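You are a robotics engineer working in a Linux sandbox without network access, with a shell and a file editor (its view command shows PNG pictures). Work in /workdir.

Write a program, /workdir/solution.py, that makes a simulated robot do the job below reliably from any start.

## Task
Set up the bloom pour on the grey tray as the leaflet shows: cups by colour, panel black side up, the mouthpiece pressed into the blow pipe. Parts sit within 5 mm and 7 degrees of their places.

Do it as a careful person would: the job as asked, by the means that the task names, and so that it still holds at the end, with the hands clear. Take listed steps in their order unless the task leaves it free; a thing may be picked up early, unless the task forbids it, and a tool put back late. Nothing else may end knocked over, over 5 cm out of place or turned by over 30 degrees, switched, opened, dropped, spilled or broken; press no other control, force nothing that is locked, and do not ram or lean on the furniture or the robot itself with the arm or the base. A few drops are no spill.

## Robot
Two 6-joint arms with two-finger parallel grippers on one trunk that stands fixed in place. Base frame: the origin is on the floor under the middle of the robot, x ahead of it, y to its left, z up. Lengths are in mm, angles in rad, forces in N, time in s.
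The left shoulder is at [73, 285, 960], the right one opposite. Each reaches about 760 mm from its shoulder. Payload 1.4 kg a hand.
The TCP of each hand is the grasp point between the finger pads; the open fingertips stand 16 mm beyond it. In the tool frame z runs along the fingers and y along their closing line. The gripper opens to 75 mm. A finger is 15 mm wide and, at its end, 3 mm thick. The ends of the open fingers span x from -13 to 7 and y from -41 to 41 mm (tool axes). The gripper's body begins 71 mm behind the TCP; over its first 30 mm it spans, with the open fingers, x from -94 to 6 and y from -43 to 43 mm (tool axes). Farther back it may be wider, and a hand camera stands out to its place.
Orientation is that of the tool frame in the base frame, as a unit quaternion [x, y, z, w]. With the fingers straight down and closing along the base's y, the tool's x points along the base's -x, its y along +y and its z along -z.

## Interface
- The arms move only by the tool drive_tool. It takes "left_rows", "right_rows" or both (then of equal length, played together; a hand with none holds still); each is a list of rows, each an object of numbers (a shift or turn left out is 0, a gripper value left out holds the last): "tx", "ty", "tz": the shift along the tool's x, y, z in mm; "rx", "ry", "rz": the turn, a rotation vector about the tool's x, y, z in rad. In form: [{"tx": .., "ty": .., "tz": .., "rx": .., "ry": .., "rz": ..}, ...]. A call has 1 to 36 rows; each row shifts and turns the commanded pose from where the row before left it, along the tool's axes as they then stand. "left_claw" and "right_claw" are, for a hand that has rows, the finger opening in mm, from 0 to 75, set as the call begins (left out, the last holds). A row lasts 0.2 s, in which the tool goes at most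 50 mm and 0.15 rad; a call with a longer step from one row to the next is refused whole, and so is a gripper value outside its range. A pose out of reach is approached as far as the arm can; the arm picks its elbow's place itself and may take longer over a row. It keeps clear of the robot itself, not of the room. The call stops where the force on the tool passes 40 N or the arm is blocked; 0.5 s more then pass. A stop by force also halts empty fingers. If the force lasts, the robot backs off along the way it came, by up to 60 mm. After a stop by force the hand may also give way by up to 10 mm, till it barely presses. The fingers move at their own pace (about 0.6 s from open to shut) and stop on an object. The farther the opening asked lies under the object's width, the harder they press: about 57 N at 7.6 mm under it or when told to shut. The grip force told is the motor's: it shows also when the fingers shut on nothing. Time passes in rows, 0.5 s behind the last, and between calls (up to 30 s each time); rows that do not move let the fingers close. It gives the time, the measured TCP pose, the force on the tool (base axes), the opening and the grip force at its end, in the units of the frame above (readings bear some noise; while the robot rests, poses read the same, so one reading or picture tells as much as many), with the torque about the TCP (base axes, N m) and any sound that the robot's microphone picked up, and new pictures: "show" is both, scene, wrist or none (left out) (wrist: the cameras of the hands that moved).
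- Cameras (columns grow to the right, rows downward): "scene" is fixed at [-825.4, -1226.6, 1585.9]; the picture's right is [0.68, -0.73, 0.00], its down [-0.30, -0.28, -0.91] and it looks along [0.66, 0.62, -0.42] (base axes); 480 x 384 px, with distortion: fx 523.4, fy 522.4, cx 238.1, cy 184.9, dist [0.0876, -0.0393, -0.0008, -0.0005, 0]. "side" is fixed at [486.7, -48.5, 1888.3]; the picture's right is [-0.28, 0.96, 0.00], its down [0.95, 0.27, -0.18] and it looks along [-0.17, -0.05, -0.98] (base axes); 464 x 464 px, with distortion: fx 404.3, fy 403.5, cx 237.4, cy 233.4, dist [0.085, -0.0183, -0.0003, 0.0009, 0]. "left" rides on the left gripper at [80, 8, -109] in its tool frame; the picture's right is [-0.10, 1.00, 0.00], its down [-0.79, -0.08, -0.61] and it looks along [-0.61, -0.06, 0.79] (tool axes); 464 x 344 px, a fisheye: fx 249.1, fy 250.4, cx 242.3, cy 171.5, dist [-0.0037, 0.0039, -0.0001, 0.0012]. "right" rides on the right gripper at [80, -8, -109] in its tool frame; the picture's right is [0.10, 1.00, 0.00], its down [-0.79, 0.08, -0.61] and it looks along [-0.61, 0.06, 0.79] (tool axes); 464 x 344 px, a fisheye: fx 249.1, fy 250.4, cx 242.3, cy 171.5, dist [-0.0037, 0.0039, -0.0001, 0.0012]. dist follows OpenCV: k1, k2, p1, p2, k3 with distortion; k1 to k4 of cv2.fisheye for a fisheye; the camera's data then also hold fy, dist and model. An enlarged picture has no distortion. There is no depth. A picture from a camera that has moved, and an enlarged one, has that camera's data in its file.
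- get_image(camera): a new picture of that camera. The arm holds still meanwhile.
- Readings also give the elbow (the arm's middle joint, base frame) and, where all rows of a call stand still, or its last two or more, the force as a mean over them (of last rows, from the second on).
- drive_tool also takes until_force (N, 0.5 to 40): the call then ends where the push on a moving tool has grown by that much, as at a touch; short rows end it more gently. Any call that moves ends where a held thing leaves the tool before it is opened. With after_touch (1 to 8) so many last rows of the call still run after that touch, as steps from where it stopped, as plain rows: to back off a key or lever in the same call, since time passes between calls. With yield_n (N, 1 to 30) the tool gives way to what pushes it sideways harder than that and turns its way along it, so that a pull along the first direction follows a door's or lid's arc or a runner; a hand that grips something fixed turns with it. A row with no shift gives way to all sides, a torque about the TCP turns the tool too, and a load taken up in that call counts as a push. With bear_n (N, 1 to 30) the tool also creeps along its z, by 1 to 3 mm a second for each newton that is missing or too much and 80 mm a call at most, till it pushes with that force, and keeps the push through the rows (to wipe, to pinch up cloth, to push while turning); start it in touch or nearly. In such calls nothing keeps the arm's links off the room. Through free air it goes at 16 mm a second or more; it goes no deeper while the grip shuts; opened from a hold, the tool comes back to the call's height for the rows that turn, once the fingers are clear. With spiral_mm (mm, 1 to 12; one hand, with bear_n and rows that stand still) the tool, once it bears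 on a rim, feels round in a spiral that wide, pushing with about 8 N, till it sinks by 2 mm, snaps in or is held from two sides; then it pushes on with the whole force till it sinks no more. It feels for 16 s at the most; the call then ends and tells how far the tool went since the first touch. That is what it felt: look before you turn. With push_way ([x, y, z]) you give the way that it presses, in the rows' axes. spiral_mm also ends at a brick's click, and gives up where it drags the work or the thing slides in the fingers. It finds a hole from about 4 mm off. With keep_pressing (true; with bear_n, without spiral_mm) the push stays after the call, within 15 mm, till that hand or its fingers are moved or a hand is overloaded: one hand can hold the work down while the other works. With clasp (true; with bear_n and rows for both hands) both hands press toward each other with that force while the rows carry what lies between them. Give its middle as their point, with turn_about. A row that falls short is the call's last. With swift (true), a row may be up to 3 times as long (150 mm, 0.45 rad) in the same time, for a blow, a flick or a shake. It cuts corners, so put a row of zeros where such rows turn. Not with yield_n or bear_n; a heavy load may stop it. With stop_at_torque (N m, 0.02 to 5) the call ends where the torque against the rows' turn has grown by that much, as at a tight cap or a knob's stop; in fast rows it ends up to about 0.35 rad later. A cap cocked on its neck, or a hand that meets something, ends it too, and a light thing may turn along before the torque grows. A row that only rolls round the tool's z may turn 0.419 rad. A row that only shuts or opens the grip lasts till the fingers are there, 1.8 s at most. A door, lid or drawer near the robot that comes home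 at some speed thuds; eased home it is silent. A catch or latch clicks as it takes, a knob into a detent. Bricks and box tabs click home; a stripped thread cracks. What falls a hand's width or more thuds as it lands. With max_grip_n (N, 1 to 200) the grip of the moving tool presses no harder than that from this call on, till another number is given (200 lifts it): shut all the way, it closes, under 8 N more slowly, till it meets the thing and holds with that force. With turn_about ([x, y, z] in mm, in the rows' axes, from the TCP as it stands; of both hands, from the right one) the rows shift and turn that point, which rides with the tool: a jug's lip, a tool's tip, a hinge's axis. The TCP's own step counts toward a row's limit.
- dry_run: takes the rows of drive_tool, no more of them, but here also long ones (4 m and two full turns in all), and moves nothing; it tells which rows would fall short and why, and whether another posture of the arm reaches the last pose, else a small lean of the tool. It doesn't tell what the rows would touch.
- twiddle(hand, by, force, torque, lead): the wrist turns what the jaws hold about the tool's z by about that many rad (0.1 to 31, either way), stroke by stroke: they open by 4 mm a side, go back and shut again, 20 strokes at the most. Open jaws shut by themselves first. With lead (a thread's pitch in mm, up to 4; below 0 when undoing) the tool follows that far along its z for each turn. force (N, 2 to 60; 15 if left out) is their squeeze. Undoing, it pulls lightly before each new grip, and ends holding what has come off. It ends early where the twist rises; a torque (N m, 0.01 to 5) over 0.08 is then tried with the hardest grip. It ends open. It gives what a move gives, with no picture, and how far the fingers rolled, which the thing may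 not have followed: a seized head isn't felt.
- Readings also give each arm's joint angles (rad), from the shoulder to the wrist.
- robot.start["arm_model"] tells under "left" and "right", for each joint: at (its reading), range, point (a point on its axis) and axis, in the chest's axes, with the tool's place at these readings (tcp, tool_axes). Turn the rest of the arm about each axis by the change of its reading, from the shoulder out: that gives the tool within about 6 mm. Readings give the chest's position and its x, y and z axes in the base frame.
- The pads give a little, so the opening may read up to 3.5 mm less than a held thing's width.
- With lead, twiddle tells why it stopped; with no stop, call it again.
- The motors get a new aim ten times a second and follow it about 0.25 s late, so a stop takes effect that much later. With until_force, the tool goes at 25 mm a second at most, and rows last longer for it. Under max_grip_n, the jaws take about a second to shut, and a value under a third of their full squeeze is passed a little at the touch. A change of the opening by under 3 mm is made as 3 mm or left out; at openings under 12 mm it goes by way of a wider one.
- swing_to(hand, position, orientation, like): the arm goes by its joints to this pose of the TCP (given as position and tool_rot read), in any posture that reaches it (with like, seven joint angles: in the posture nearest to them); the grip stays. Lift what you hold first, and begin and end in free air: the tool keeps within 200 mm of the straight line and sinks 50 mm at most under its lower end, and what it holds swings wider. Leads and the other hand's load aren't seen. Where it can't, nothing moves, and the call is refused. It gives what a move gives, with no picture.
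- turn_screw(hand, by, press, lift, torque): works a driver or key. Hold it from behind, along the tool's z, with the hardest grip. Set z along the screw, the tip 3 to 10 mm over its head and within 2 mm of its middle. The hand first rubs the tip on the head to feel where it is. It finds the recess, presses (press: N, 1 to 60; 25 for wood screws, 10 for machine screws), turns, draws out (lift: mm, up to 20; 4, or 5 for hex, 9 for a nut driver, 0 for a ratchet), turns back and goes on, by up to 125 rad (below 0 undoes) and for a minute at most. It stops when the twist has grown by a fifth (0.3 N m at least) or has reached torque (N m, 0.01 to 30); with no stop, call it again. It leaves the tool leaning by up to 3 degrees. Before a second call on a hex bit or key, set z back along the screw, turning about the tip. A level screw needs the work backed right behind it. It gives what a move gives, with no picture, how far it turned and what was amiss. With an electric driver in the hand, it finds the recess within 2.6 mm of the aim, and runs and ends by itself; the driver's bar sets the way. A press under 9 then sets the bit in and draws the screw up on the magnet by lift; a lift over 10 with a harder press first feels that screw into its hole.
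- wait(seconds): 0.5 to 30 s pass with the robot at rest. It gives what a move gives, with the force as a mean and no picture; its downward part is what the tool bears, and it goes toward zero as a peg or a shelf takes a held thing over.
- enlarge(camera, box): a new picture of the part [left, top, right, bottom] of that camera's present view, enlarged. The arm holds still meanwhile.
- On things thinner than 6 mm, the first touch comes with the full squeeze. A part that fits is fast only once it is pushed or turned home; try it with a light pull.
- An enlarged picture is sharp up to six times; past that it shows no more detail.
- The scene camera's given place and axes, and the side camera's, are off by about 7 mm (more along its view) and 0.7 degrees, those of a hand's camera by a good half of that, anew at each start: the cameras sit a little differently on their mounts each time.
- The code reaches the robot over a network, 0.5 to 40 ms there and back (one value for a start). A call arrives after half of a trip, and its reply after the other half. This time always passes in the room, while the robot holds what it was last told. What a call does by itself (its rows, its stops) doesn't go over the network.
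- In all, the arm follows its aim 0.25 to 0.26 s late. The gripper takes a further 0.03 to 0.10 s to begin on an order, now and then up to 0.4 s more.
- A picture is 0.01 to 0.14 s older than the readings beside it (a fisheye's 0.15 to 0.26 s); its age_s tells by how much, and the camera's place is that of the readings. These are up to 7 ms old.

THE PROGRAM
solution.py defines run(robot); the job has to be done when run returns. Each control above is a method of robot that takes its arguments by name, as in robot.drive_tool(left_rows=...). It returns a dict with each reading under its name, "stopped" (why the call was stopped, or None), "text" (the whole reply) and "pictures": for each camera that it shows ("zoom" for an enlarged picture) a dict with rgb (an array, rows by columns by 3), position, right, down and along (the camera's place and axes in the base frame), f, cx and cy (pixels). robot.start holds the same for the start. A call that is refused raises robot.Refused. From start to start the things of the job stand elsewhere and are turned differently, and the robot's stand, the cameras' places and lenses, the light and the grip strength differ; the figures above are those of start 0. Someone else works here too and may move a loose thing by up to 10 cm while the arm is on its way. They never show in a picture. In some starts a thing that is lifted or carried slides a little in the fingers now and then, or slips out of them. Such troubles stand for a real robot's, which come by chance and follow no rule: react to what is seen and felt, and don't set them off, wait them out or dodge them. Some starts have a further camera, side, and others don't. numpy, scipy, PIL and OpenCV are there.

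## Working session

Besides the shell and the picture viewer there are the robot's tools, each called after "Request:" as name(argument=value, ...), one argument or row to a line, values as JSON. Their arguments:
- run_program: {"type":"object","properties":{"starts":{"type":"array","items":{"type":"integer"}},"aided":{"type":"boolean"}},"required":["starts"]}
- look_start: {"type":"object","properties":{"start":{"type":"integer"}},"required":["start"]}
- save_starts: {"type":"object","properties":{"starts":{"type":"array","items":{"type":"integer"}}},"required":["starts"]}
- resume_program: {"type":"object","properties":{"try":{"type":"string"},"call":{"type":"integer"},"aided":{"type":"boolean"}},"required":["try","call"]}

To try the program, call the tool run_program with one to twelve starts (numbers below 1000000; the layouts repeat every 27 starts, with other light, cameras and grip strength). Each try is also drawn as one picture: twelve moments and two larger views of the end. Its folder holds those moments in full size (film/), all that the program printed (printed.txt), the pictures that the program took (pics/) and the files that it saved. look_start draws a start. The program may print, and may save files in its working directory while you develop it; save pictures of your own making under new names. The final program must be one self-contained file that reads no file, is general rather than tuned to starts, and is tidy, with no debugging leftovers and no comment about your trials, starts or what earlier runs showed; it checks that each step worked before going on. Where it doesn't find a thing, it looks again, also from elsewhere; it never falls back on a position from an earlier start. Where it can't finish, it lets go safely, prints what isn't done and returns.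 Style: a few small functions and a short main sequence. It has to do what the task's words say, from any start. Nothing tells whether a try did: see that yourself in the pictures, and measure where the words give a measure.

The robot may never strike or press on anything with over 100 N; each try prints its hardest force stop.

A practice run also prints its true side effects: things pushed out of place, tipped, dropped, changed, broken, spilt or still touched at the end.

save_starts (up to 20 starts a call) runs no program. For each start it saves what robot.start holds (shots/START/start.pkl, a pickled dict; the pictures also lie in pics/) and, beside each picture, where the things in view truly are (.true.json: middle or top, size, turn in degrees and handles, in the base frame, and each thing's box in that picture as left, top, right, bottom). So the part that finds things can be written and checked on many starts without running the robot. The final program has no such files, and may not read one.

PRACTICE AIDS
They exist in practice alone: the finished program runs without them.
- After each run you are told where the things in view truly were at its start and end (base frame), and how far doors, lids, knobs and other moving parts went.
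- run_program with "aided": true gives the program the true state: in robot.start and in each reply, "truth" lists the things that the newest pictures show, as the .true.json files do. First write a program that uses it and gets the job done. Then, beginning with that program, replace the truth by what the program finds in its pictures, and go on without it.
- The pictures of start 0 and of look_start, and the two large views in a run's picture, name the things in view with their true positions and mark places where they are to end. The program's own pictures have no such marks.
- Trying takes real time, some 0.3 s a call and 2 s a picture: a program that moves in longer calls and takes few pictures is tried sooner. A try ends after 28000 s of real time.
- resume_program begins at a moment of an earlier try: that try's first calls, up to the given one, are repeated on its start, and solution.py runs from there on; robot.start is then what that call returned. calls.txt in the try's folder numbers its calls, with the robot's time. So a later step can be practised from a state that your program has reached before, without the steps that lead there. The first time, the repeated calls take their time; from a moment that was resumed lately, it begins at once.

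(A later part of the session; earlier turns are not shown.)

```bash
cd /workdir && cat src/c_vision.py && cat src/h_work.py && cat src/i_main.py
```

```text
# ---------------------------------------------------------------- fitting outlines to pictures

FINE, WIDE = (3.0, 2.0, 1.2, 0.8, 0.5, 0.4), (8.0, 6.0, 4.0, 3.0, 2.0, 1.2, 0.8, 0.5)


class View:
    """A picture, its lens, the camera's pose, and in the camera's frame the robot's parts that screen it."""

    def __init__(self, picture, pose, screens=()):
        self.screens = screens
        self.rgb = picture["rgb"]
        self.images = {}
        self.focal = np.array([picture["f"], picture.get("fy", picture["f"])])
        self.middle = np.array([picture["cx"], picture["cy"]])
        self.fisheye = picture["dist"] if picture.get("model") == "fisheye" else None
        self.size = np.array(self.rgb.shape[1::-1])
        self.pose = pose

    def pixels(self, points):
        local = (points - self.pose[:3, 3]) @ self.pose[:3, :3]
        if self.fisheye is None:
            scale = 1 / np.maximum(local[..., 2], 1e-3)
        else:
            radius = np.hypot(local[..., 0], local[..., 1]) + 1e-9
            angle = np.arctan2(radius, local[..., 2])
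            scale = angle * np.polyval([*self.fisheye[::-1], 1], angle ** 2) / radius
        return local[..., :2] * scale[..., None] * self.focal + self.middle

    def scale(self, points):
        """Pixels for each mm at these points."""
        return self.focal[0] / np.median(np.linalg.norm(points - self.pose[:3, 3], axis=1))

    def holds(self, pixels, border=3):
        return ((pixels > border) & (pixels < self.size - 1 - border)).all(-1)

    def shows(self, points, border=3):
        screened = hidden(carry(inverse(self.pose), points), np.zeros(3), self.screens, 1.0)
        return self.holds(self.pixels(points), border) & ~screened

    def colours(self, pixels, blur=1.15):
        if blur not in self.images:
            self.images[blur] = cv2.GaussianBlur(self.rgb.astype(np.float32), (0, 0), 0.6 * blur)
        grid = np.clip(pixels, -9, 2000).astype(np.float32).reshape(-1, pixels.shape[-2], 2)
        parts = [cv2.remap(self.images[blur], grid[k:k + 30000], None, cv2.INTER_LINEAR, borderMode=cv2.BORDER_REPLICATE)
                 for k in range(0, len(grid), 30000)]
        return np.concatenate(parts).reshape(pixels.shape[:-1] + (3,))

    def trace(self, edges):
        """Pixels of edge points and the directions across the edges, pointing out of the thing."""
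        points = edges[..., POINT]
        pixels = self.pixels(points)
        along = unit(self.pixels(points + 0.1 * edges[..., ALONG]) - pixels)
        across = along[..., ::-1] * (1, -1)
        outward = self.pixels(points + 0.1 * edges[..., OUTWARD]) - pixels
        return pixels, across * np.where((across * outward).sum(-1, keepdims=True) < 0, -1, 1)

    def find_edges(self, edges, spread):
        """For each edge point: the offset (px) of the likeliest edge in the picture, and whether there is one."""
        pixels, across = self.trace(edges)
        reach = int(2.5 * spread) + 2
        offsets = np.arange(-reach, reach + 0.1, 0.5)
        line = pixels[:, None] + offsets[:, None] * across[:, None]
        beside = across[:, None, ::-1] * (1, -1)
        profile = sum(self.colours(line + k * beside) for k in (-1, 0, 1)) / 3
        step = contrast(profile[:, :-2] - profile[:, 2:], edges[:, None, TONE])
        low, mid, high = step[:, :-2], step[:, 1:-1], step[:, 2:]
        merit = np.where((mid >= low) & (mid > high) & (mid > FAINTEST_EDGE), mid, 0) ** 0.5
        merit = merit * np.exp(-0.5 * (offsets[2:-2] / spread) ** 2)
        best = (np.arange(len(edges)), merit.argmax(1))
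        fine = 0.25 * (low - high)[best] / np.minimum((low - 2 * mid + high)[best], -1e-6)
        found = merit[best] > 0
        return np.where(found, offsets[2:-2][best[1]] + fine, 0), found, across


FAINTEST_EDGE = 2.0


def contrast(difference, tone):
    """A colour step in the expected sense, or its plain size where no sense is expected."""
    return np.where(tone.any(-1), (difference * tone).sum(-1), np.linalg.norm(difference, axis=-1) / 1.7)


def hidden(points, eye, solids, margin):
    """Which points have one of the solids between them and the eye."""
    blocked = np.zeros(len(points), bool)
    balls = np.array([solid.ball for solid in solids]).reshape(-1, 4) - (*eye, -2)
    passing = (balls[:, :3] ** 2).sum(1) - (unit(points - eye) @ balls[:, :3].T) ** 2 < balls[:, 3] ** 2
    for solid, near in zip(solids, passing.T):
        if near.any():
            start = points[near] @ solid.planes[:, :3].T + solid.planes[:, 3] - margin
            slope = solid.planes @ np.r_[eye, 1] - margin - start
            cut = -start / np.where(np.abs(slope) < 1e-9, 1e-9, slope)
            enter, leave = np.where(slope < 0, cut, 0).max(1), np.where(slope >= 0, cut, 1).min(1)
            blocked[near] |= np.maximum(enter, 0) < leave
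    return blocked


def visible_edges(view, shape, pose, others):
    """The shape's edges that this view should show, in the shape's own frame."""
    eye = (inverse(pose) @ view.pose)[:3, 3]
    edges = shape.outline(eye)
    edges = edges[view.shows(carry(pose, edges[:, POINT]))]
    edges = edges[~hidden(edges[:, POINT], eye, shape.solids, -0.4)]
    return edges[~hidden(carry(pose, edges[:, POINT]), view.pose[:3, 3], others, 0.8)]


class Fit:
    """Moves a shape from a guessed pose until its outline lies on the edges in the views.

    `doubt` is the covariance of the guess in the shape's frame; `others` are solids that may hide it.
    The result holds the pose, the share of the outline that was seen, and what the edges tell.
    """

    def __init__(self, views, shape, guess, doubt, others=(), spreads=FINE, start=np.zeros(6)):
        self.pose, self.step = guess @ moved_by(start), start
        prior = np.linalg.inv(doubt)
        for count, spread in enumerate(spreads):
            if count % 2 == 0:
                outlines = [visible_edges(view, shape, self.pose, others) for view in views]
            rows = [self.measure(view, edges, guess, spread) for view, edges in zip(views, outlines) if len(edges)]
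            if not rows:
                self.expected = self.seen = self.share = 0
                return
            slopes, offsets, found, widths = (np.concatenate(part) for part in zip(*rows))
            offsets = offsets + slopes @ self.step
            for _ in range(4):
                trust = found / (1 + ((offsets - slopes @ self.step) / widths) ** 2) ** 2
                weighted = slopes.T * trust / (1 + 3 * widths ** 2)
                self.weight, self.pull = weighted @ slopes, weighted @ offsets
                self.step = np.linalg.solve(self.weight + prior, self.pull)
            self.pose = guess @ moved_by(self.step)
        self.expected, self.seen = len(trust), int((trust > 0.25).sum())
        self.share = self.seen / self.expected

    @property
    def good(self):
        return self.seen > 20 and self.share > 0.5

    @property
    def refuted(self):
        return self.expected > 70 and self.share < 0.35

    def measure(self, view, edges, guess, spread):
        points = carry(self.pose, edges[:, POINT])
        width = max(1.0, spread * view.scale(points))
        offsets, found, across = view.find_edges(placed(edges, self.pose), width)
        nudged = guess @ moved_by(self.step + 1e-4 * np.eye(6))
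        slopes = ((view.pixels(carry(nudged, edges[:, POINT])) - view.pixels(points)) * across).sum(-1).T / 1e-4
        return slopes, offsets, found, np.full(len(edges), 0.7 * width)


def doubt(shifts, turns):
    """A covariance from standard deviations in mm and degrees."""
    return np.diag(np.r_[np.broadcast_to(shifts, 3), np.radians(np.broadcast_to(turns, 3))] ** 2)


def match_scores(view, edges, blur, offsets=np.zeros((1, 3))):
    """How well placed edges match the picture, summed over each set of edges or for each offset; `blur` in px."""
    across = blur * view.trace(edges)[1]
    pixels = view.pixels(edges[..., POINT] + offsets[:, None])
    step, drift = (contrast(view.colours(pixels - way, blur) - view.colours(pixels + way, blur), edges[..., TONE])
                   for way in (across, across[..., ::-1] * (1, -1)))
    return ((step - np.abs(drift)) / (np.hypot(step, drift) + 8) * view.holds(pixels)).sum(-1)


def pose_scores(views, shape, pose, steps, others, grain):
    """How well the shape matches at each step from the pose, judged with a blur of `grain` mm."""
    scores = np.zeros(len(steps))
    for view in views:
        edges = visible_edges(view, shape, pose, others)
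        if len(edges):
            sparse = edges[::len(edges) // 90 + 1]
            blur = max(1.2, round(grain * view.scale(carry(pose, sparse[:, POINT]))))
            scores += match_scores(view, placed(sparse, pose @ moved_by(steps)), blur) * len(edges) / len(sparse)
    return scores


def best_fit(views, shape, guess, spread, others):
    """A fit near the guess or, where that is poor, a clearly better one from the best of many poses farther off."""
    fits = [Fit(views, shape, guess, spread, others)]
    if fits[0].share < 0.7 and fits[0].expected > 20:
        steps = np.random.default_rng(0).multivariate_normal(np.zeros(6), 6 * spread, 2500)
        for start in steps[np.argsort(-pose_scores(views, shape, guess, steps, others, 2.5))[:3]]:
            fits.append(Fit(views, shape, guess, 6 * spread, others, start=start))
    return max(fits, key=lambda each: each.seen * each.share * (1.3 if each is fits[0] else 1))


def grid_offsets(half_x, half_y, step):
    x, y = np.meshgrid(np.arange(-half_x, half_x + 0.1, step), np.arange(-half_y, half_y + 0.1, step))
    return np.stack([x.ravel(), y.ravel(), 0 * x.ravel()], 1)


# ---------------------------------------------------------------- taking and putting down

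def misfit(thing, place):
    """How far (mm) the thing's middle is from its place, and by how much (degrees) it is turned or leans."""
    pose = inverse(place.pose) @ thing.pose
    middle = thing.kind.corners[:, 2].max() / 2 * Z
    turned = (heading(pose) + np.pi / 2) % np.pi - np.pi / 2 if thing.kind.spins == 2 else 0
    return np.linalg.norm(carry(pose, [middle]) - middle), np.degrees(np.hypot(turned, lean(pose)))


def sits(thing, place):
    pressed = not place.snaps or thing.place is not None and thing.place.snaps
    return thing.paint == place.paint and pressed and bool(np.all(np.less(misfit(thing, place), place.limits)))


def approach(bench, leg):
    """Goes to the thing and measures it and its loose neighbours; where one has been moved, finds it and gives up the leg."""
    hand, thing, planned = leg.hand, leg.thing, leg.thing.pose
    bench.park(bench.other(hand))
    hand.grip(thing.kind.opening)
    bench.travel(hand, planned @ leg.come @ shift(-thing.kind.back * Z))
    views = look(bench, hand, outline_points(thing))
    gone = [] if refit(bench, views, thing).good else [thing]
    loose = [other for other in bench.things if other is not thing and not other.place and not other.kind.holder]
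    gone += [other for other in loose if apart(other.pose, planned) < 200 and is_gone(bench, views[:1], other)]
    for each in gone:
        relocate(bench, each)
    if gone or apart(planned, thing.pose) > 8 or abs(step_between(planned, thing.pose)[5]) > 0.2:
        raise Trouble(f"things have been moved near the {thing}")


def take_hold(hand, kind, grasp):
    """Shuts the fingers at the grasp. That would crack a thin pot, so there they close just enough to feel its wall."""
    if kind is not POT:
        hand.grip(0, kind.force)
        return
    opening = kind.width - 0.3 * (hand.pose - grasp)[2, 3]
    for tighter in (0, 1, 2):
        hand.grip(opening - tighter)
        if hand.squeeze >= kind.force:
            return
        hand.grip(kind.opening)


def let_go(bench, hand, watcher, opening, way_out):
    """Opens the fingers, takes them straight back by way of a pose, and measures where the thing has come to rest."""
    thing = hand.held
    hand.grip(opening)
    hand.held = None
    hand.creep(way_out)
    hand.creep(way_out @ shift(-0.5 * thing.kind.back * Z))
    hand.move(way_out @ shift(-thing.kind.back * Z), pace=12)
    if not refit(bench, look(bench, watcher, outline_points(thing)), thing).good:
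        relocate(bench, thing)


def pick(bench, leg):
    hand, thing, kind = leg.hand, leg.thing, leg.thing.kind
    hand.creep(thing.pose @ leg.come @ shift((5 - kind.back) * Z))
    hand.creep(thing.pose @ leg.come, 2)
    if apart(hand.pose, thing.pose @ leg.come) < 6 and not refit(bench, [glance(bench, hand, outline_points(thing))], thing).refuted:
        hand.creep(thing.pose @ leg.take, 1.5)
        if apart(hand.pose, thing.pose @ leg.take) < 5.5:
            take_hold(hand, kind, thing.pose @ leg.take)
    taken = hand.pose
    along_pads = step_between(taken, thing.pose @ leg.take) * (1, 0, 1, 0, 1, 0)
    hand.held, hand.hold, thing.steady = thing, moved_by(along_pads) @ inverse(leg.grasp), False
    if hand.grips():
        hand.creep(raised(taken, kind.lift))
    if hand.grips() and apart(hand.pose, raised(taken, kind.lift)) < 9:
        return
    if hand.grips():
        hand.creep(taken)
    let_go(bench, hand, hand, kind.opening, raised(thing.pose @ leg.come, max(0, (hand.pose - taken)[2, 3])))
    raise Trouble(f"the {thing} was not lifted")


def watcher_for(bench, hand):
    """The hand whose camera shows the held thing: the panel lies edge-on to that of its own hand."""
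    if hand.held.kind is not PANEL:
        return hand
    bench.follow_loads()
    go_to_see(bench, bench.other(hand), outline_points(hand.held), 300, (), hand.held)
    return bench.other(hand)


def set_down(bench, hand, watcher, place, goal):
    """Lowers the held thing into its place, measuring both on the way; `goal` gives the tool's pose for a height."""
    def lower(height, tolerance=3.0, on_the_way=3.0):
        return hand.grips() and hand.creep(goal(height), tolerance, hand.hold[:3, 3], on_the_way)

    for height, tolerance in ((5, 1.5), (2, place.tolerance)):
        if hand.grips():
            bench.follow_loads()
            mouth = carry(place.pose, 14 * spokes(8) + place.depth * Z)
            views = look(bench, watcher, np.vstack([outline_points(hand.held), mouth]))
            if place.base:
                refit(bench, views, place.base)
            measure_hold(bench, views, hand)
        lower(place.depth + height, tolerance)
    if lower(max(0, place.depth - 6), 2 * place.tolerance, 1.5 * place.tolerance):
        if place.snaps and lower(5) and hand.press_home():
            return True
        if not place.snaps and (lower(-1, 2 * place.tolerance) or apart(hand.pose, goal(0)) < 8):
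            return True
    lower(place.depth + HOVER)
    return False


def put(bench, leg):
    hand, thing, place = leg.hand, leg.thing, leg.place
    posture = leg.leave @ inverse(leg.grasp)

    def goal(height):
        return raised(place.pose @ posture @ inverse(hand.hold), height)

    bench.travel(hand, goal(place.depth + HOVER))
    watcher = watcher_for(bench, hand)
    is_down = any(set_down(bench, hand, watcher, place, goal) for _ in range(3))
    if hand.grips() and not is_down:
        raise Trouble(f"the {thing} does not go into its place")
    thing.put(place.pose @ turn(2, heading(posture)))
    thing.place = place if is_down else None
    let_go(bench, hand, watcher, thing.kind.release, hand.pose @ inverse(leg.leave) @ leg.go)


def deliver(bench, leg):
    """Puts the held thing in its place, or else back where it was; if it slips out on the way, it is looked for."""
    hand, thing = leg.hand, leg.thing
    for each in (leg, leg.undone()) * 2:
        try:
            put(bench, each)
            return
        except Trouble as trouble:
            print(trouble)
        if not hand.grips():
            bench.follow_loads()
            hand.grip(thing.kind.opening)
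            hand.held = thing.place = None
            relocate(bench, thing, leg.rest, leg.place.pose)
            return
    raise Lost(f"the {thing} cannot be put down")


def bring(bench, leg):
    """Carries out a leg and tells whether that worked; a grasp that did not is shunned from then on."""
    try:
        approach(bench, leg)
        if not sits(leg.thing, leg.place):
            pick(bench, leg)
            deliver(bench, leg)
    except Trouble as trouble:
        print(trouble)
    for hand in (bench.other(leg.hand), leg.hand):
        bench.park(hand)
    arrived = misfit(leg.thing, leg.place)[0] < 10
    leg.thing.shunned[leg.choice] += 0 if arrived else 6
    return arrived


def empty(bench, kind, places):
    return [place for place in places if not any(sits(thing, place) for thing in bench.all(kind))]


def next_way(bench, kind, places):
    """The legs for the next thing of a kind: one that has just missed its place, or else the easiest.

    Sticks go to the hardest place first and pots to the innermost, since each one hems in its neighbours.
    """
    free = [thing for thing in bench.all(kind) if not any(sits(thing, place) for place in places)]
    pairs = [(thing, place) for thing in free for place in empty(bench, kind, places) if thing.paint == place.paint]
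    astray = [pair for pair in pairs if misfit(*pair)[0] < 30]
    if kind is POT and not astray:
        return choose(bench, [pair for pair in pairs if pair[1] is pairs[0][1]])
    if kind is STICK and not astray:
        ways = [choose(bench, [(thing, place) for thing in free]) for place in empty(bench, kind, places)]
        return max(filter(None, ways), key=total, default=[])
    return choose(bench, astray or pairs)


def fill(bench, kind, places):
    """Brings the things of one kind to their places; after a stop on the way, the second leg is planned anew."""
    for _ in range(3 * len(places) + 4):
        if not empty(bench, kind, places):
            return
        way = next_way(bench, kind, places)
        if way and bring(bench, way[0]) and len(way) > 1:
            for leg in choose(bench, [(way[1].thing, way[1].place)])[:1]:
                bring(bench, leg)
    if empty(bench, kind, places):
        raise Trouble(f"not every {kind.name} sits in its place")
# ---------------------------------------------------------------- the job

def leaflet_steps(bench):
    """Each kind of part with its places, in the order of the leaflet."""
    pipe, = bench.all(PIPE)
    return [(CUP, [Place(shift(at), 15, paint=paint) for paint, at in RINGS.items()]),
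            (BOTTLE, [Place(shift(BOTTLE_RING), 16.5, 0.7)]),
            (POT, [Place(shift(at), 10) for at in DISCS]),
            (PANEL, [Place(shift(PANEL_PLACE), 0, 0.75, leeway=turn(2, np.radians([-2.5, 2.5])))]),
            (STICK, [slot_of(cup) for cup in bench.all(CUP)]),
            (PIPE, [Place(shift(SOCKET), 40, 0.8)]),
            (MOUTHPIECE, [Place(shift(128 * Z), 18, 0.6, pipe, snaps=True)])]


def inspect(bench):
    """Looks over the tray from both sides, and finds anew what is not where it was put."""
    views = []
    for hand in bench.hands:
        views += [look_over(bench, hand, (x, 50 * hand.sign), 90, views) for x in (-50, 80)]
        bench.park(hand)
    refit(bench, views, *bench.all(PANEL))
    for thing in [thing for thing in bench.things if is_gone(bench, views, thing)]:
        relocate(bench, thing)


def not_done(bench):
    """The kinds of parts that do not yet fill their places."""
    if bench.unexplored and not bench.all(PIPE):
        return KINDS
    return [kind for kind, places in leaflet_steps(bench) if empty(bench, kind, places)]


def give_up(bench):
    """Sets down what a hand still holds, as far as that goes, and takes both hands away."""
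    for hand in bench.hands:
        with contextlib.suppress(Trouble, Lost, hand.robot.Refused):
            if hand.held:
                hand.move(raised(hand.pose, -outline_points(hand.held)[:, 2].min()), pace=4)
                hand.held = None
                hand.grip(75)
            bench.park(hand)


def run(robot):
    bench = Bench([Hand(robot, side) for side in ("left", "right")])
    try:
        for hand in reversed(bench.hands):
            hand.move(hand.rest, rests=0)
        survey(bench)
        for _ in range(3):
            for kind, places in leaflet_steps(bench):
                fill(bench, kind, places)
            inspect(bench)
            if not not_done(bench):
                print("The bloom pour is set up.")
                return
    except (Trouble, Lost, robot.Refused) as trouble:
        print("Giving up:", trouble)
        give_up(bench)
    print("Not done:", ", ".join(kind.name for kind in not_done(bench)))
```

```bash
cd /workdir && cat src/d_hand.py
```

```text
# ---------------------------------------------------------------- one arm with its gripper and camera

TRAY_GUESS = (390.0, 70.0, 729.0)
PLATFORM = Solid(box((-300, -430, 797), (162, 430, 859)))
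BACKLASH = np.array([3.0, 1.0, 1.0, 1.5, 2.5, 2.7]) / 1000
TRIM_SHARES = np.array([1.5, 1.0, 1.0, 10.0, 10.0, 3.0]) / 1000
STIFFNESS, FIRMEST_PUSH = np.array([80, 80, 80, 10, 10, 10]) * 1000, 30
STRETCHED = 1.1
STRIDES = np.cumsum([3, 4, 6] + [8] * 30)
ROW_KEYS = ("tx", "ty", "tz", "rx", "ry", "rz")

# What the arm's model may be off by: joint zeros, the shoulder's place and tilt, the gripper's seat,
# the lengths of the long links, and a small part of the joint angles that changes with every move.
ZEROS, PLACE, TILT, FLANGE, STRETCH, PLAY = (slice(*span) for span in itertools.pairwise((0, 6, 9, 11, 17, 19, 25)))
MODEL_DOUBT = np.r_[0.08, 0.03, 0.03, 0.045, 0.035, 0.035, 120, 160, 20, 0.008, 0.008,
                    2, 2, 3, 0.006, 0.006, 0.006, 3, 3, np.full(6, 0.002)]


def usual_leads(angles):
    """How far (rad) an aim has to lie below or above each joint to move it against friction, which grows with its load."""
    reach, level = np.hypot(*forward(angles)[:2, 3]) / 100, abs(np.sin(angles[1:4].sum()))
    return np.array([[-7, -5.7 * reach, -19, -11 - 8 * level, -13, -10], [7, 4.0 * reach, 13, 10 + 8 * level, 12, 10]]) / 1000


class Hand:
    """Moves the tool to true poses in the tray's frame, and learns the arm's errors from pictures."""

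    def __init__(self, robot, side):
        self.robot, self.side = robot, side
        self.sign = 1 if side == "left" else -1
        self.shoulder = np.add(robot.start["chest position"], (60, 300 * self.sign, 0))
        self.errors, self.covariance = np.zeros(len(MODEL_DOUBT)), np.diag(MODEL_DOUBT ** 2)
        self.reply = robot.start
        self.aim = self.angles = self.motor_angles()
        self.leads = usual_leads(self.angles)
        picture = robot.start["pictures"][side]
        camera = shift(picture["position"] - self.shoulder)
        camera[:3, :3] = Rotation.from_matrix(np.c_[picture["right"], picture["down"], picture["along"]]).as_matrix()
        self.mount = inverse(forward(self.angles)) @ camera
        self.lens = View(picture, camera, gripper_shape(75).at(inverse(self.mount)))
        self.held, self.hold = None, None

    def motor_angles(self):
        angles = np.delete(self.reply[f"{self.side}_joint angles"], 2) - (0, 0, 0, 0, np.pi / 2, 0)
        return angles * (-self.sign, 1, 1, 1, -self.sign, -self.sign)

    @property
    def gap(self):
        return self.reply[f"{self.side}_finger_gap"]

    @property
    def squeeze(self):
        return self.reply[f"{self.side}_grasp_force"]

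    def grips(self):
        """Tells whether the fingers still hold their thing; the reading of a light grip flickers, so it is repeated."""
        if not self.held or not max(0.4, self.held.kind.width - 6) < self.gap < self.held.kind.width + 3:
            return False
        for _ in range(3):
            if self.squeeze > 0.4:
                return True
            self.reply = self.robot.wait(seconds=0.5)
        return False

    def false_alarm(self, stopped):
        """The robot takes a light grip for a lost one now and then."""
        return "left the tool" in stopped and self.grips()

    def root(self, errors):
        tilt = errors[..., TILT]
        return shift(self.shoulder - TRAY_GUESS + errors[..., PLACE]) @ turn(0, tilt[..., 0]) @ turn(1, tilt[..., 1])

    def pose_for(self, errors):
        flange = forward(self.angles + errors[..., ZEROS] + errors[..., PLAY], errors[..., STRETCH])
        return self.root(errors) @ flange @ moved_by(errors[..., FLANGE])

    @property
    def pose(self):
        return self.pose_for(self.errors)

    @property
    def camera(self):
        return self.pose @ self.mount

    def angles_for(self, poses):
        errors = self.errors
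        flange = inverse(self.root(errors)) @ poses @ inverse(moved_by(errors[FLANGE]))
        return backward(flange, errors[STRETCH]) - errors[ZEROS] - errors[PLAY]

    def own(self, position, yaw, pitch):
        """A tool pose given from the shoulder, with y and yaw (degrees) counted away from the other arm."""
        mirrored = np.multiply(position, (1, self.sign, 1))
        return self.root(self.errors) @ shift(mirrored) @ pointing(*np.radians([yaw * self.sign, pitch]))

    @property
    def rest(self):
        return self.own((220, 0, 60), 0, 25)

    def balls(self, angles, gap):
        """Centres and radii of balls that fill the lower arm and the gripper."""
        return arm_balls(self.root(self.errors), angles + self.errors[ZEROS], gap)

    def guard_room(self, angles, gap):
        """The room (mm) before the robot's own guard would keep the arm off its platform or its shoulder."""
        centres, radii = arm_balls(np.eye(4), angles, gap)
        margins = np.where((radii > 11) & (radii < 14), 15, 9)
        margins[-len(CAMERA_BALLS):] = 2
        platform = PLATFORM.distance(centres + self.shoulder) - margins
        shoulder = np.linalg.norm(centres - np.clip(centres, -100 * Z, 20 * Z), axis=2) - np.interp(centres[..., 2], (-65, -25), (45, 68))
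        return (np.minimum(platform, shoulder) - radii).min(1)

    # -- moving

    def play(self, aims, **options):
        """Sends joint aims as rows, split where a row would be too long; returns why the robot stopped early, if it did."""
        for _ in range(3):
            steps = step_between(forward(np.array([self.aim, *aims[:-1]])), forward(np.array(aims)))
            counts = np.ceil(np.linalg.norm(steps.reshape(-1, 2, 3), axis=2) / (48, 0.14)).max(1).clip(1).astype(int)
            aims = np.vstack([np.linspace(a, b, n + 1)[1:] for a, b, n in zip([self.aim, *aims], aims, counts)])
        for first in range(0, len(aims), 36):
            part = np.vstack([self.aim, aims[first:first + 36]])
            rows = [dict(zip(ROW_KEYS, step.tolist())) for step in step_between(forward(part[:-1]), forward(part[1:]))]
            self.reply = self.robot.drive_tool(**{f"{self.side}_rows": rows}, **options)
            self.follow_readings(part)
            if stopped := self.reply["stopped"] or ("out of reach" in self.reply["text"] and "out of reach"):
                self.aim = self.motor_angles()
                self.slacken()
                return stopped
        return None

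    def swing(self, aim):
        """Gives the joints aims close by, and exactly so: rows miss them by what the elbow makes of a millimetre."""
        tool = shift(self.shoulder) @ forward(aim)
        with contextlib.suppress(self.robot.Refused):
            self.reply = self.robot.swing_to(hand=self.side, position=tool[:3, 3].tolist(), like=self.reply[f"{self.side}_joint angles"],
                                             orientation=Rotation.from_matrix(tool[:3, :3]).as_quat().tolist())
            self.follow_readings(np.array([self.aim, aim]))

    def slacken(self):
        """Makes the present pose the commanded one, whatever the robot has made of the command."""
        self.swing(self.motor_angles())

    def follow_readings(self, aims):
        """Takes in the new joint readings; a link trails its motor by the backlash."""
        motors, before = self.motor_angles(), self.angles
        trailing = before
        for aim in aims:
            trailing = np.clip(trailing, aim - self.leads[1], aim - self.leads[0])
        way = np.sign(aims[-1] - trailing) * (np.abs(aims - aims[-1]).max(0) > 3 * self.leads[1])
        self.angles = np.clip(np.where(way, motors - way * BACKLASH, before), motors - BACKLASH, motors + BACKLASH)
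        self.aim = aims[-1]
        kept = np.exp(-np.abs(self.angles - before).sum() / 0.3)
        scale = np.ones(len(self.errors))
        scale[PLAY] = kept
        self.errors, self.covariance = self.errors * scale, self.covariance * np.outer(scale, scale)
        self.covariance += np.diag((1 - scale ** 2) * MODEL_DOUBT ** 2)

    def move(self, *waypoints, pace=30.0, rests=3):
        """Goes along straight lines, `pace` mm a row, each joint's aim leading it by what its friction takes."""
        poses = []
        for a, b in itertools.pairwise([self.pose, *waypoints]):
            count = int(way_length(a, b) / pace) + 1
            poses.extend(between(a, b, np.arange(1, count + 1) / count))
        path = self.angles_for(np.array(poses))
        if joint_room(path).min() < min(-0.02, joint_room(self.angles) - 0.02):
            raise NoWay(f"the {self.side} arm cannot reach")
        lead, aims = self.aim - self.angles, []
        for before, angles in itertools.pairwise([self.angles, *path]):
            self.leads = usual_leads(angles)
            lead = np.clip(lead + 8 * (angles - before), *self.leads)
            aims.append(np.clip(angles + lead, JOINT_LOW, JOINT_HIGH))
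        stopped = self.play(aims + aims[-1:] * rests)
        self.leads *= 0.75
        self.learn_leads(path[-1], np.abs(self.aim - self.angles) > self.leads[1])
        return stopped

    def learn_leads(self, wanted, pushed):
        """What a pushed joint falls short or overshoots corrects its lead, up to twice the usual one."""
        side = (self.aim > self.angles).astype(int), np.arange(6)
        self.leads[side] = np.where(pushed, self.aim - wanted + 0.6 * (wanted - self.angles), self.leads[side])
        most = 2 * usual_leads(self.angles)
        self.leads = np.clip(self.leads, most * [[1], [0]], most * [[0], [1]])

    def nudge(self, angles):
        """One short step of the joints that are off."""
        off = angles - self.angles
        pushed = np.abs(off) > 0.0012
        aim = np.where(pushed, angles + np.where(off > 0, self.leads[1], self.leads[0]), self.aim).clip(JOINT_LOW, JOINT_HIGH)
        before, exact = self.angles, aim[2] < STRETCHED
        if exact:
            self.swing(aim)
        stopped = self.play([aim] if exact else [aim, aim])
        stuck = pushed & (np.abs(self.angles - before) < 0.0005)
        self.leads += 0.002 * stuck * [-1 * (off < 0), off > 0]
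        self.learn_leads(angles, pushed & (np.abs(off) > 0.004) | pushed & ~stuck)
        return stopped

    def trimmed(self, miss, point):
        """Joint angles that shift a point of the tool's frame a little, mostly by the wrist, whose steps are finest."""
        nudged = carry(forward(self.angles + self.errors[ZEROS] + 1e-5 * np.eye(7, 6)), [point])[:, 0]
        slopes = (nudged[:6] - nudged[6]).T / 1e-5
        gain = slopes.T * TRIM_SHARES[:, None] ** 2
        return self.angles + gain @ np.linalg.solve(slopes @ gain + np.diag([0.05, 0.05, 2]), miss)

    def close_in(self, goal, tolerance, point):
        angles, height = self.angles_for(goal), max(2.5, tolerance + 1)
        for _ in range(7):
            stopped = self.nudge(angles)
            if stopped and "blocked" not in stopped and not self.false_alarm(stopped):
                return False
            miss = (carry(goal, [point]) - carry(self.pose, [point]))[0]
            if np.linalg.norm(miss[:2]) < tolerance and abs(miss[2]) < height:
                return True
            fine = np.linalg.norm(miss[:2]) < 3.5 and abs(miss[2]) < height
            angles = self.trimmed(miss, point) if fine else self.angles_for(goal)
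        return np.linalg.norm(miss) < tolerance + 2

    def creep(self, goal, tolerance=3.0, point=np.zeros(3), on_the_way=3.0):
        """Goes straight in short steps, each held to the line by the readings; tells whether it got there.

        The tolerances (mm) are for a point of the tool's frame. What blocks the way feels only a few newtons.
        """
        start, length = self.pose, way_length(self.pose, goal)
        for gone in STRIDES[STRIDES < length - 1.5]:
            if not self.close_in(between(start, goal, gone / length), on_the_way, point):
                return False
        return self.close_in(goal, tolerance, point)

    def thread(self, poses, room):
        """Follows close-set poses, step by step where the room (mm) is narrow; returns why it stopped, if it did."""
        for narrow, part in itertools.groupby(range(len(poses)), lambda k: room[k] < 11):
            part = poses[list(part)]
            if not narrow and (stopped := self.move(*part[::-3][::-1])):
                return stopped
            if narrow and not all(self.close_in(pose, 3, self.hold[:3, 3]) and self.grips() for pose in part):
                return "held up in a narrow place"
        return None

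    def press_home(self):
        """Pushes down harder and harder; tells whether something snapped home or has had the firmest push.

        Each joint is given just its share of the force, since any push to the side would slide the tray.
        """
        start, trim, force, snapped_at = self.pose, 0, 0, np.inf
        while force < min(FIRMEST_PUSH, snapped_at + 4) and np.linalg.norm((self.pose - start)[:2, 3]) < 6:
            force += 2
            wanted = self.angles_for(raised(start, (self.pose - start)[2, 3]))
            trim += 0.6 * (wanted - self.angles)
            levers = (forward(wanted + 1e-5 * np.eye(6)) - forward(wanted))[:, 2, 3] / 1e-5
            aim = wanted + trim - force * levers / STIFFNESS
            stopped = self.play([(self.aim + aim) / 2, aim, aim])
            if "snap" in self.reply["text"]:
                snapped_at = force
            if stopped:
                break
        self.play([*np.linspace(self.aim, self.angles_for(raised(self.pose, 0.25 * force)), 6)[1:]])
        return snapped_at < np.inf or force == FIRMEST_PUSH

    def grip(self, opening, force=200):
        """Sets the fingers to a whole number of millimetres, with the arm's joints slack."""
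        self.leads = 0.75 * usual_leads(self.angles)
        self.slacken()
        self.play([self.aim] * 3, max_grip_n=force, **{f"{self.side}_claw": float(round(opening))})

    # -- seeing

    def sees(self, points):
        """Which points of the tool's frame lie within the camera's picture."""
        self.lens.pose = self.mount
        return self.lens.holds(self.lens.pixels(points))

    def picture(self, around=None):
        """The camera's view; with points given, an enlargement of the part that shows them."""
        gripper = gripper_shape(self.gap).at(inverse(self.mount))
        if around is None:
            return View(self.robot.get_image(camera=self.side)["pictures"][self.side], self.camera, gripper)
        self.lens.pose = self.camera
        pixels = self.lens.pixels(np.asarray(around))
        half = np.clip(np.ptp(pixels, axis=0).max() / 2 + 8, 39, 170)
        middle = np.clip((pixels.min(0) + pixels.max(0)) / 2, half, self.lens.size - half - 1)
        box = [int(round(edge)) for edge in (*(middle - half), *(middle + half))]
        return View(self.robot.enlarge(camera=self.side, box=box)["pictures"]["zoom"], self.camera, gripper)

    def find_fingers(self):
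        """Measures where the camera sits on the gripper; tells whether that worked."""
        view, fingers, here = self.picture(), gripper_shape(self.gap), np.eye(4)
        view.pose, view.screens = self.mount, ()
        steps = np.array([(*offset, 0, 0, 0) for offset in itertools.product(np.arange(-15, 15.1, 1.5), repeat=3)])
        starts = steps[np.argsort(-pose_scores([view], fingers, here, steps, (), 1))[:4]]
        fit = max((Fit([view], fingers, here, doubt(4, 0.3), (), FINE[2:], start) for start in starts), key=lambda fit: fit.seen)
        if fit.good:
            self.mount = inverse(fit.pose) @ self.mount
        return fit.good

    def sensitivity(self):
        """How the tray would seem to move for each error of the model."""
        nudged = self.pose_for(self.errors + 1e-5 * np.eye(len(self.errors)))
        return step_between(np.eye(4), self.pose @ inverse(nudged)).T / 1e-5

    def learn(self, weight, pull, noise):
        """A Kalman update from what a fit tells about the tray's seeming pose."""
        slopes = self.sensitivity()
        gain = self.covariance @ slopes.T @ np.linalg.inv(np.eye(6) + weight @ (slopes @ self.covariance @ slopes.T + noise))
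        self.errors = self.errors + gain @ pull
        self.covariance = self.covariance - gain @ weight @ slopes @ self.covariance
        self.covariance = (self.covariance + self.covariance.T) / 2

    def calibrate(self, views, landmarks, others, noise):
        """Corrects the model by landmarks in views just taken; `noise` is the doubt about their places.

        Where they fit clearly better with more play in the joints, the model is trusted that much less.
        """
        slopes, loosened = self.sensitivity(), self.covariance.copy()
        loosened[PLAY, PLAY] += 0.005 ** 2 * np.eye(6)
        for view in views:
            view.pose = self.camera
        fit = best_fit(views, landmarks, np.eye(4), slopes @ self.covariance @ slopes.T + noise, others)
        if fit.expected > 100 and fit.share < 0.7:
            loose = best_fit(views, landmarks, np.eye(4), slopes @ loosened @ slopes.T + noise, others)
            if loose.good and loose.seen * loose.share > 1.25 * fit.seen * fit.share:
                fit, self.covariance = loose, loosened
        if fit.good:
            self.learn(fit.weight, fit.pull, noise + np.outer(fit.step, fit.step) * 0.01)
        return fit


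FIT_NOISE = doubt(0.15, 0.04)
```

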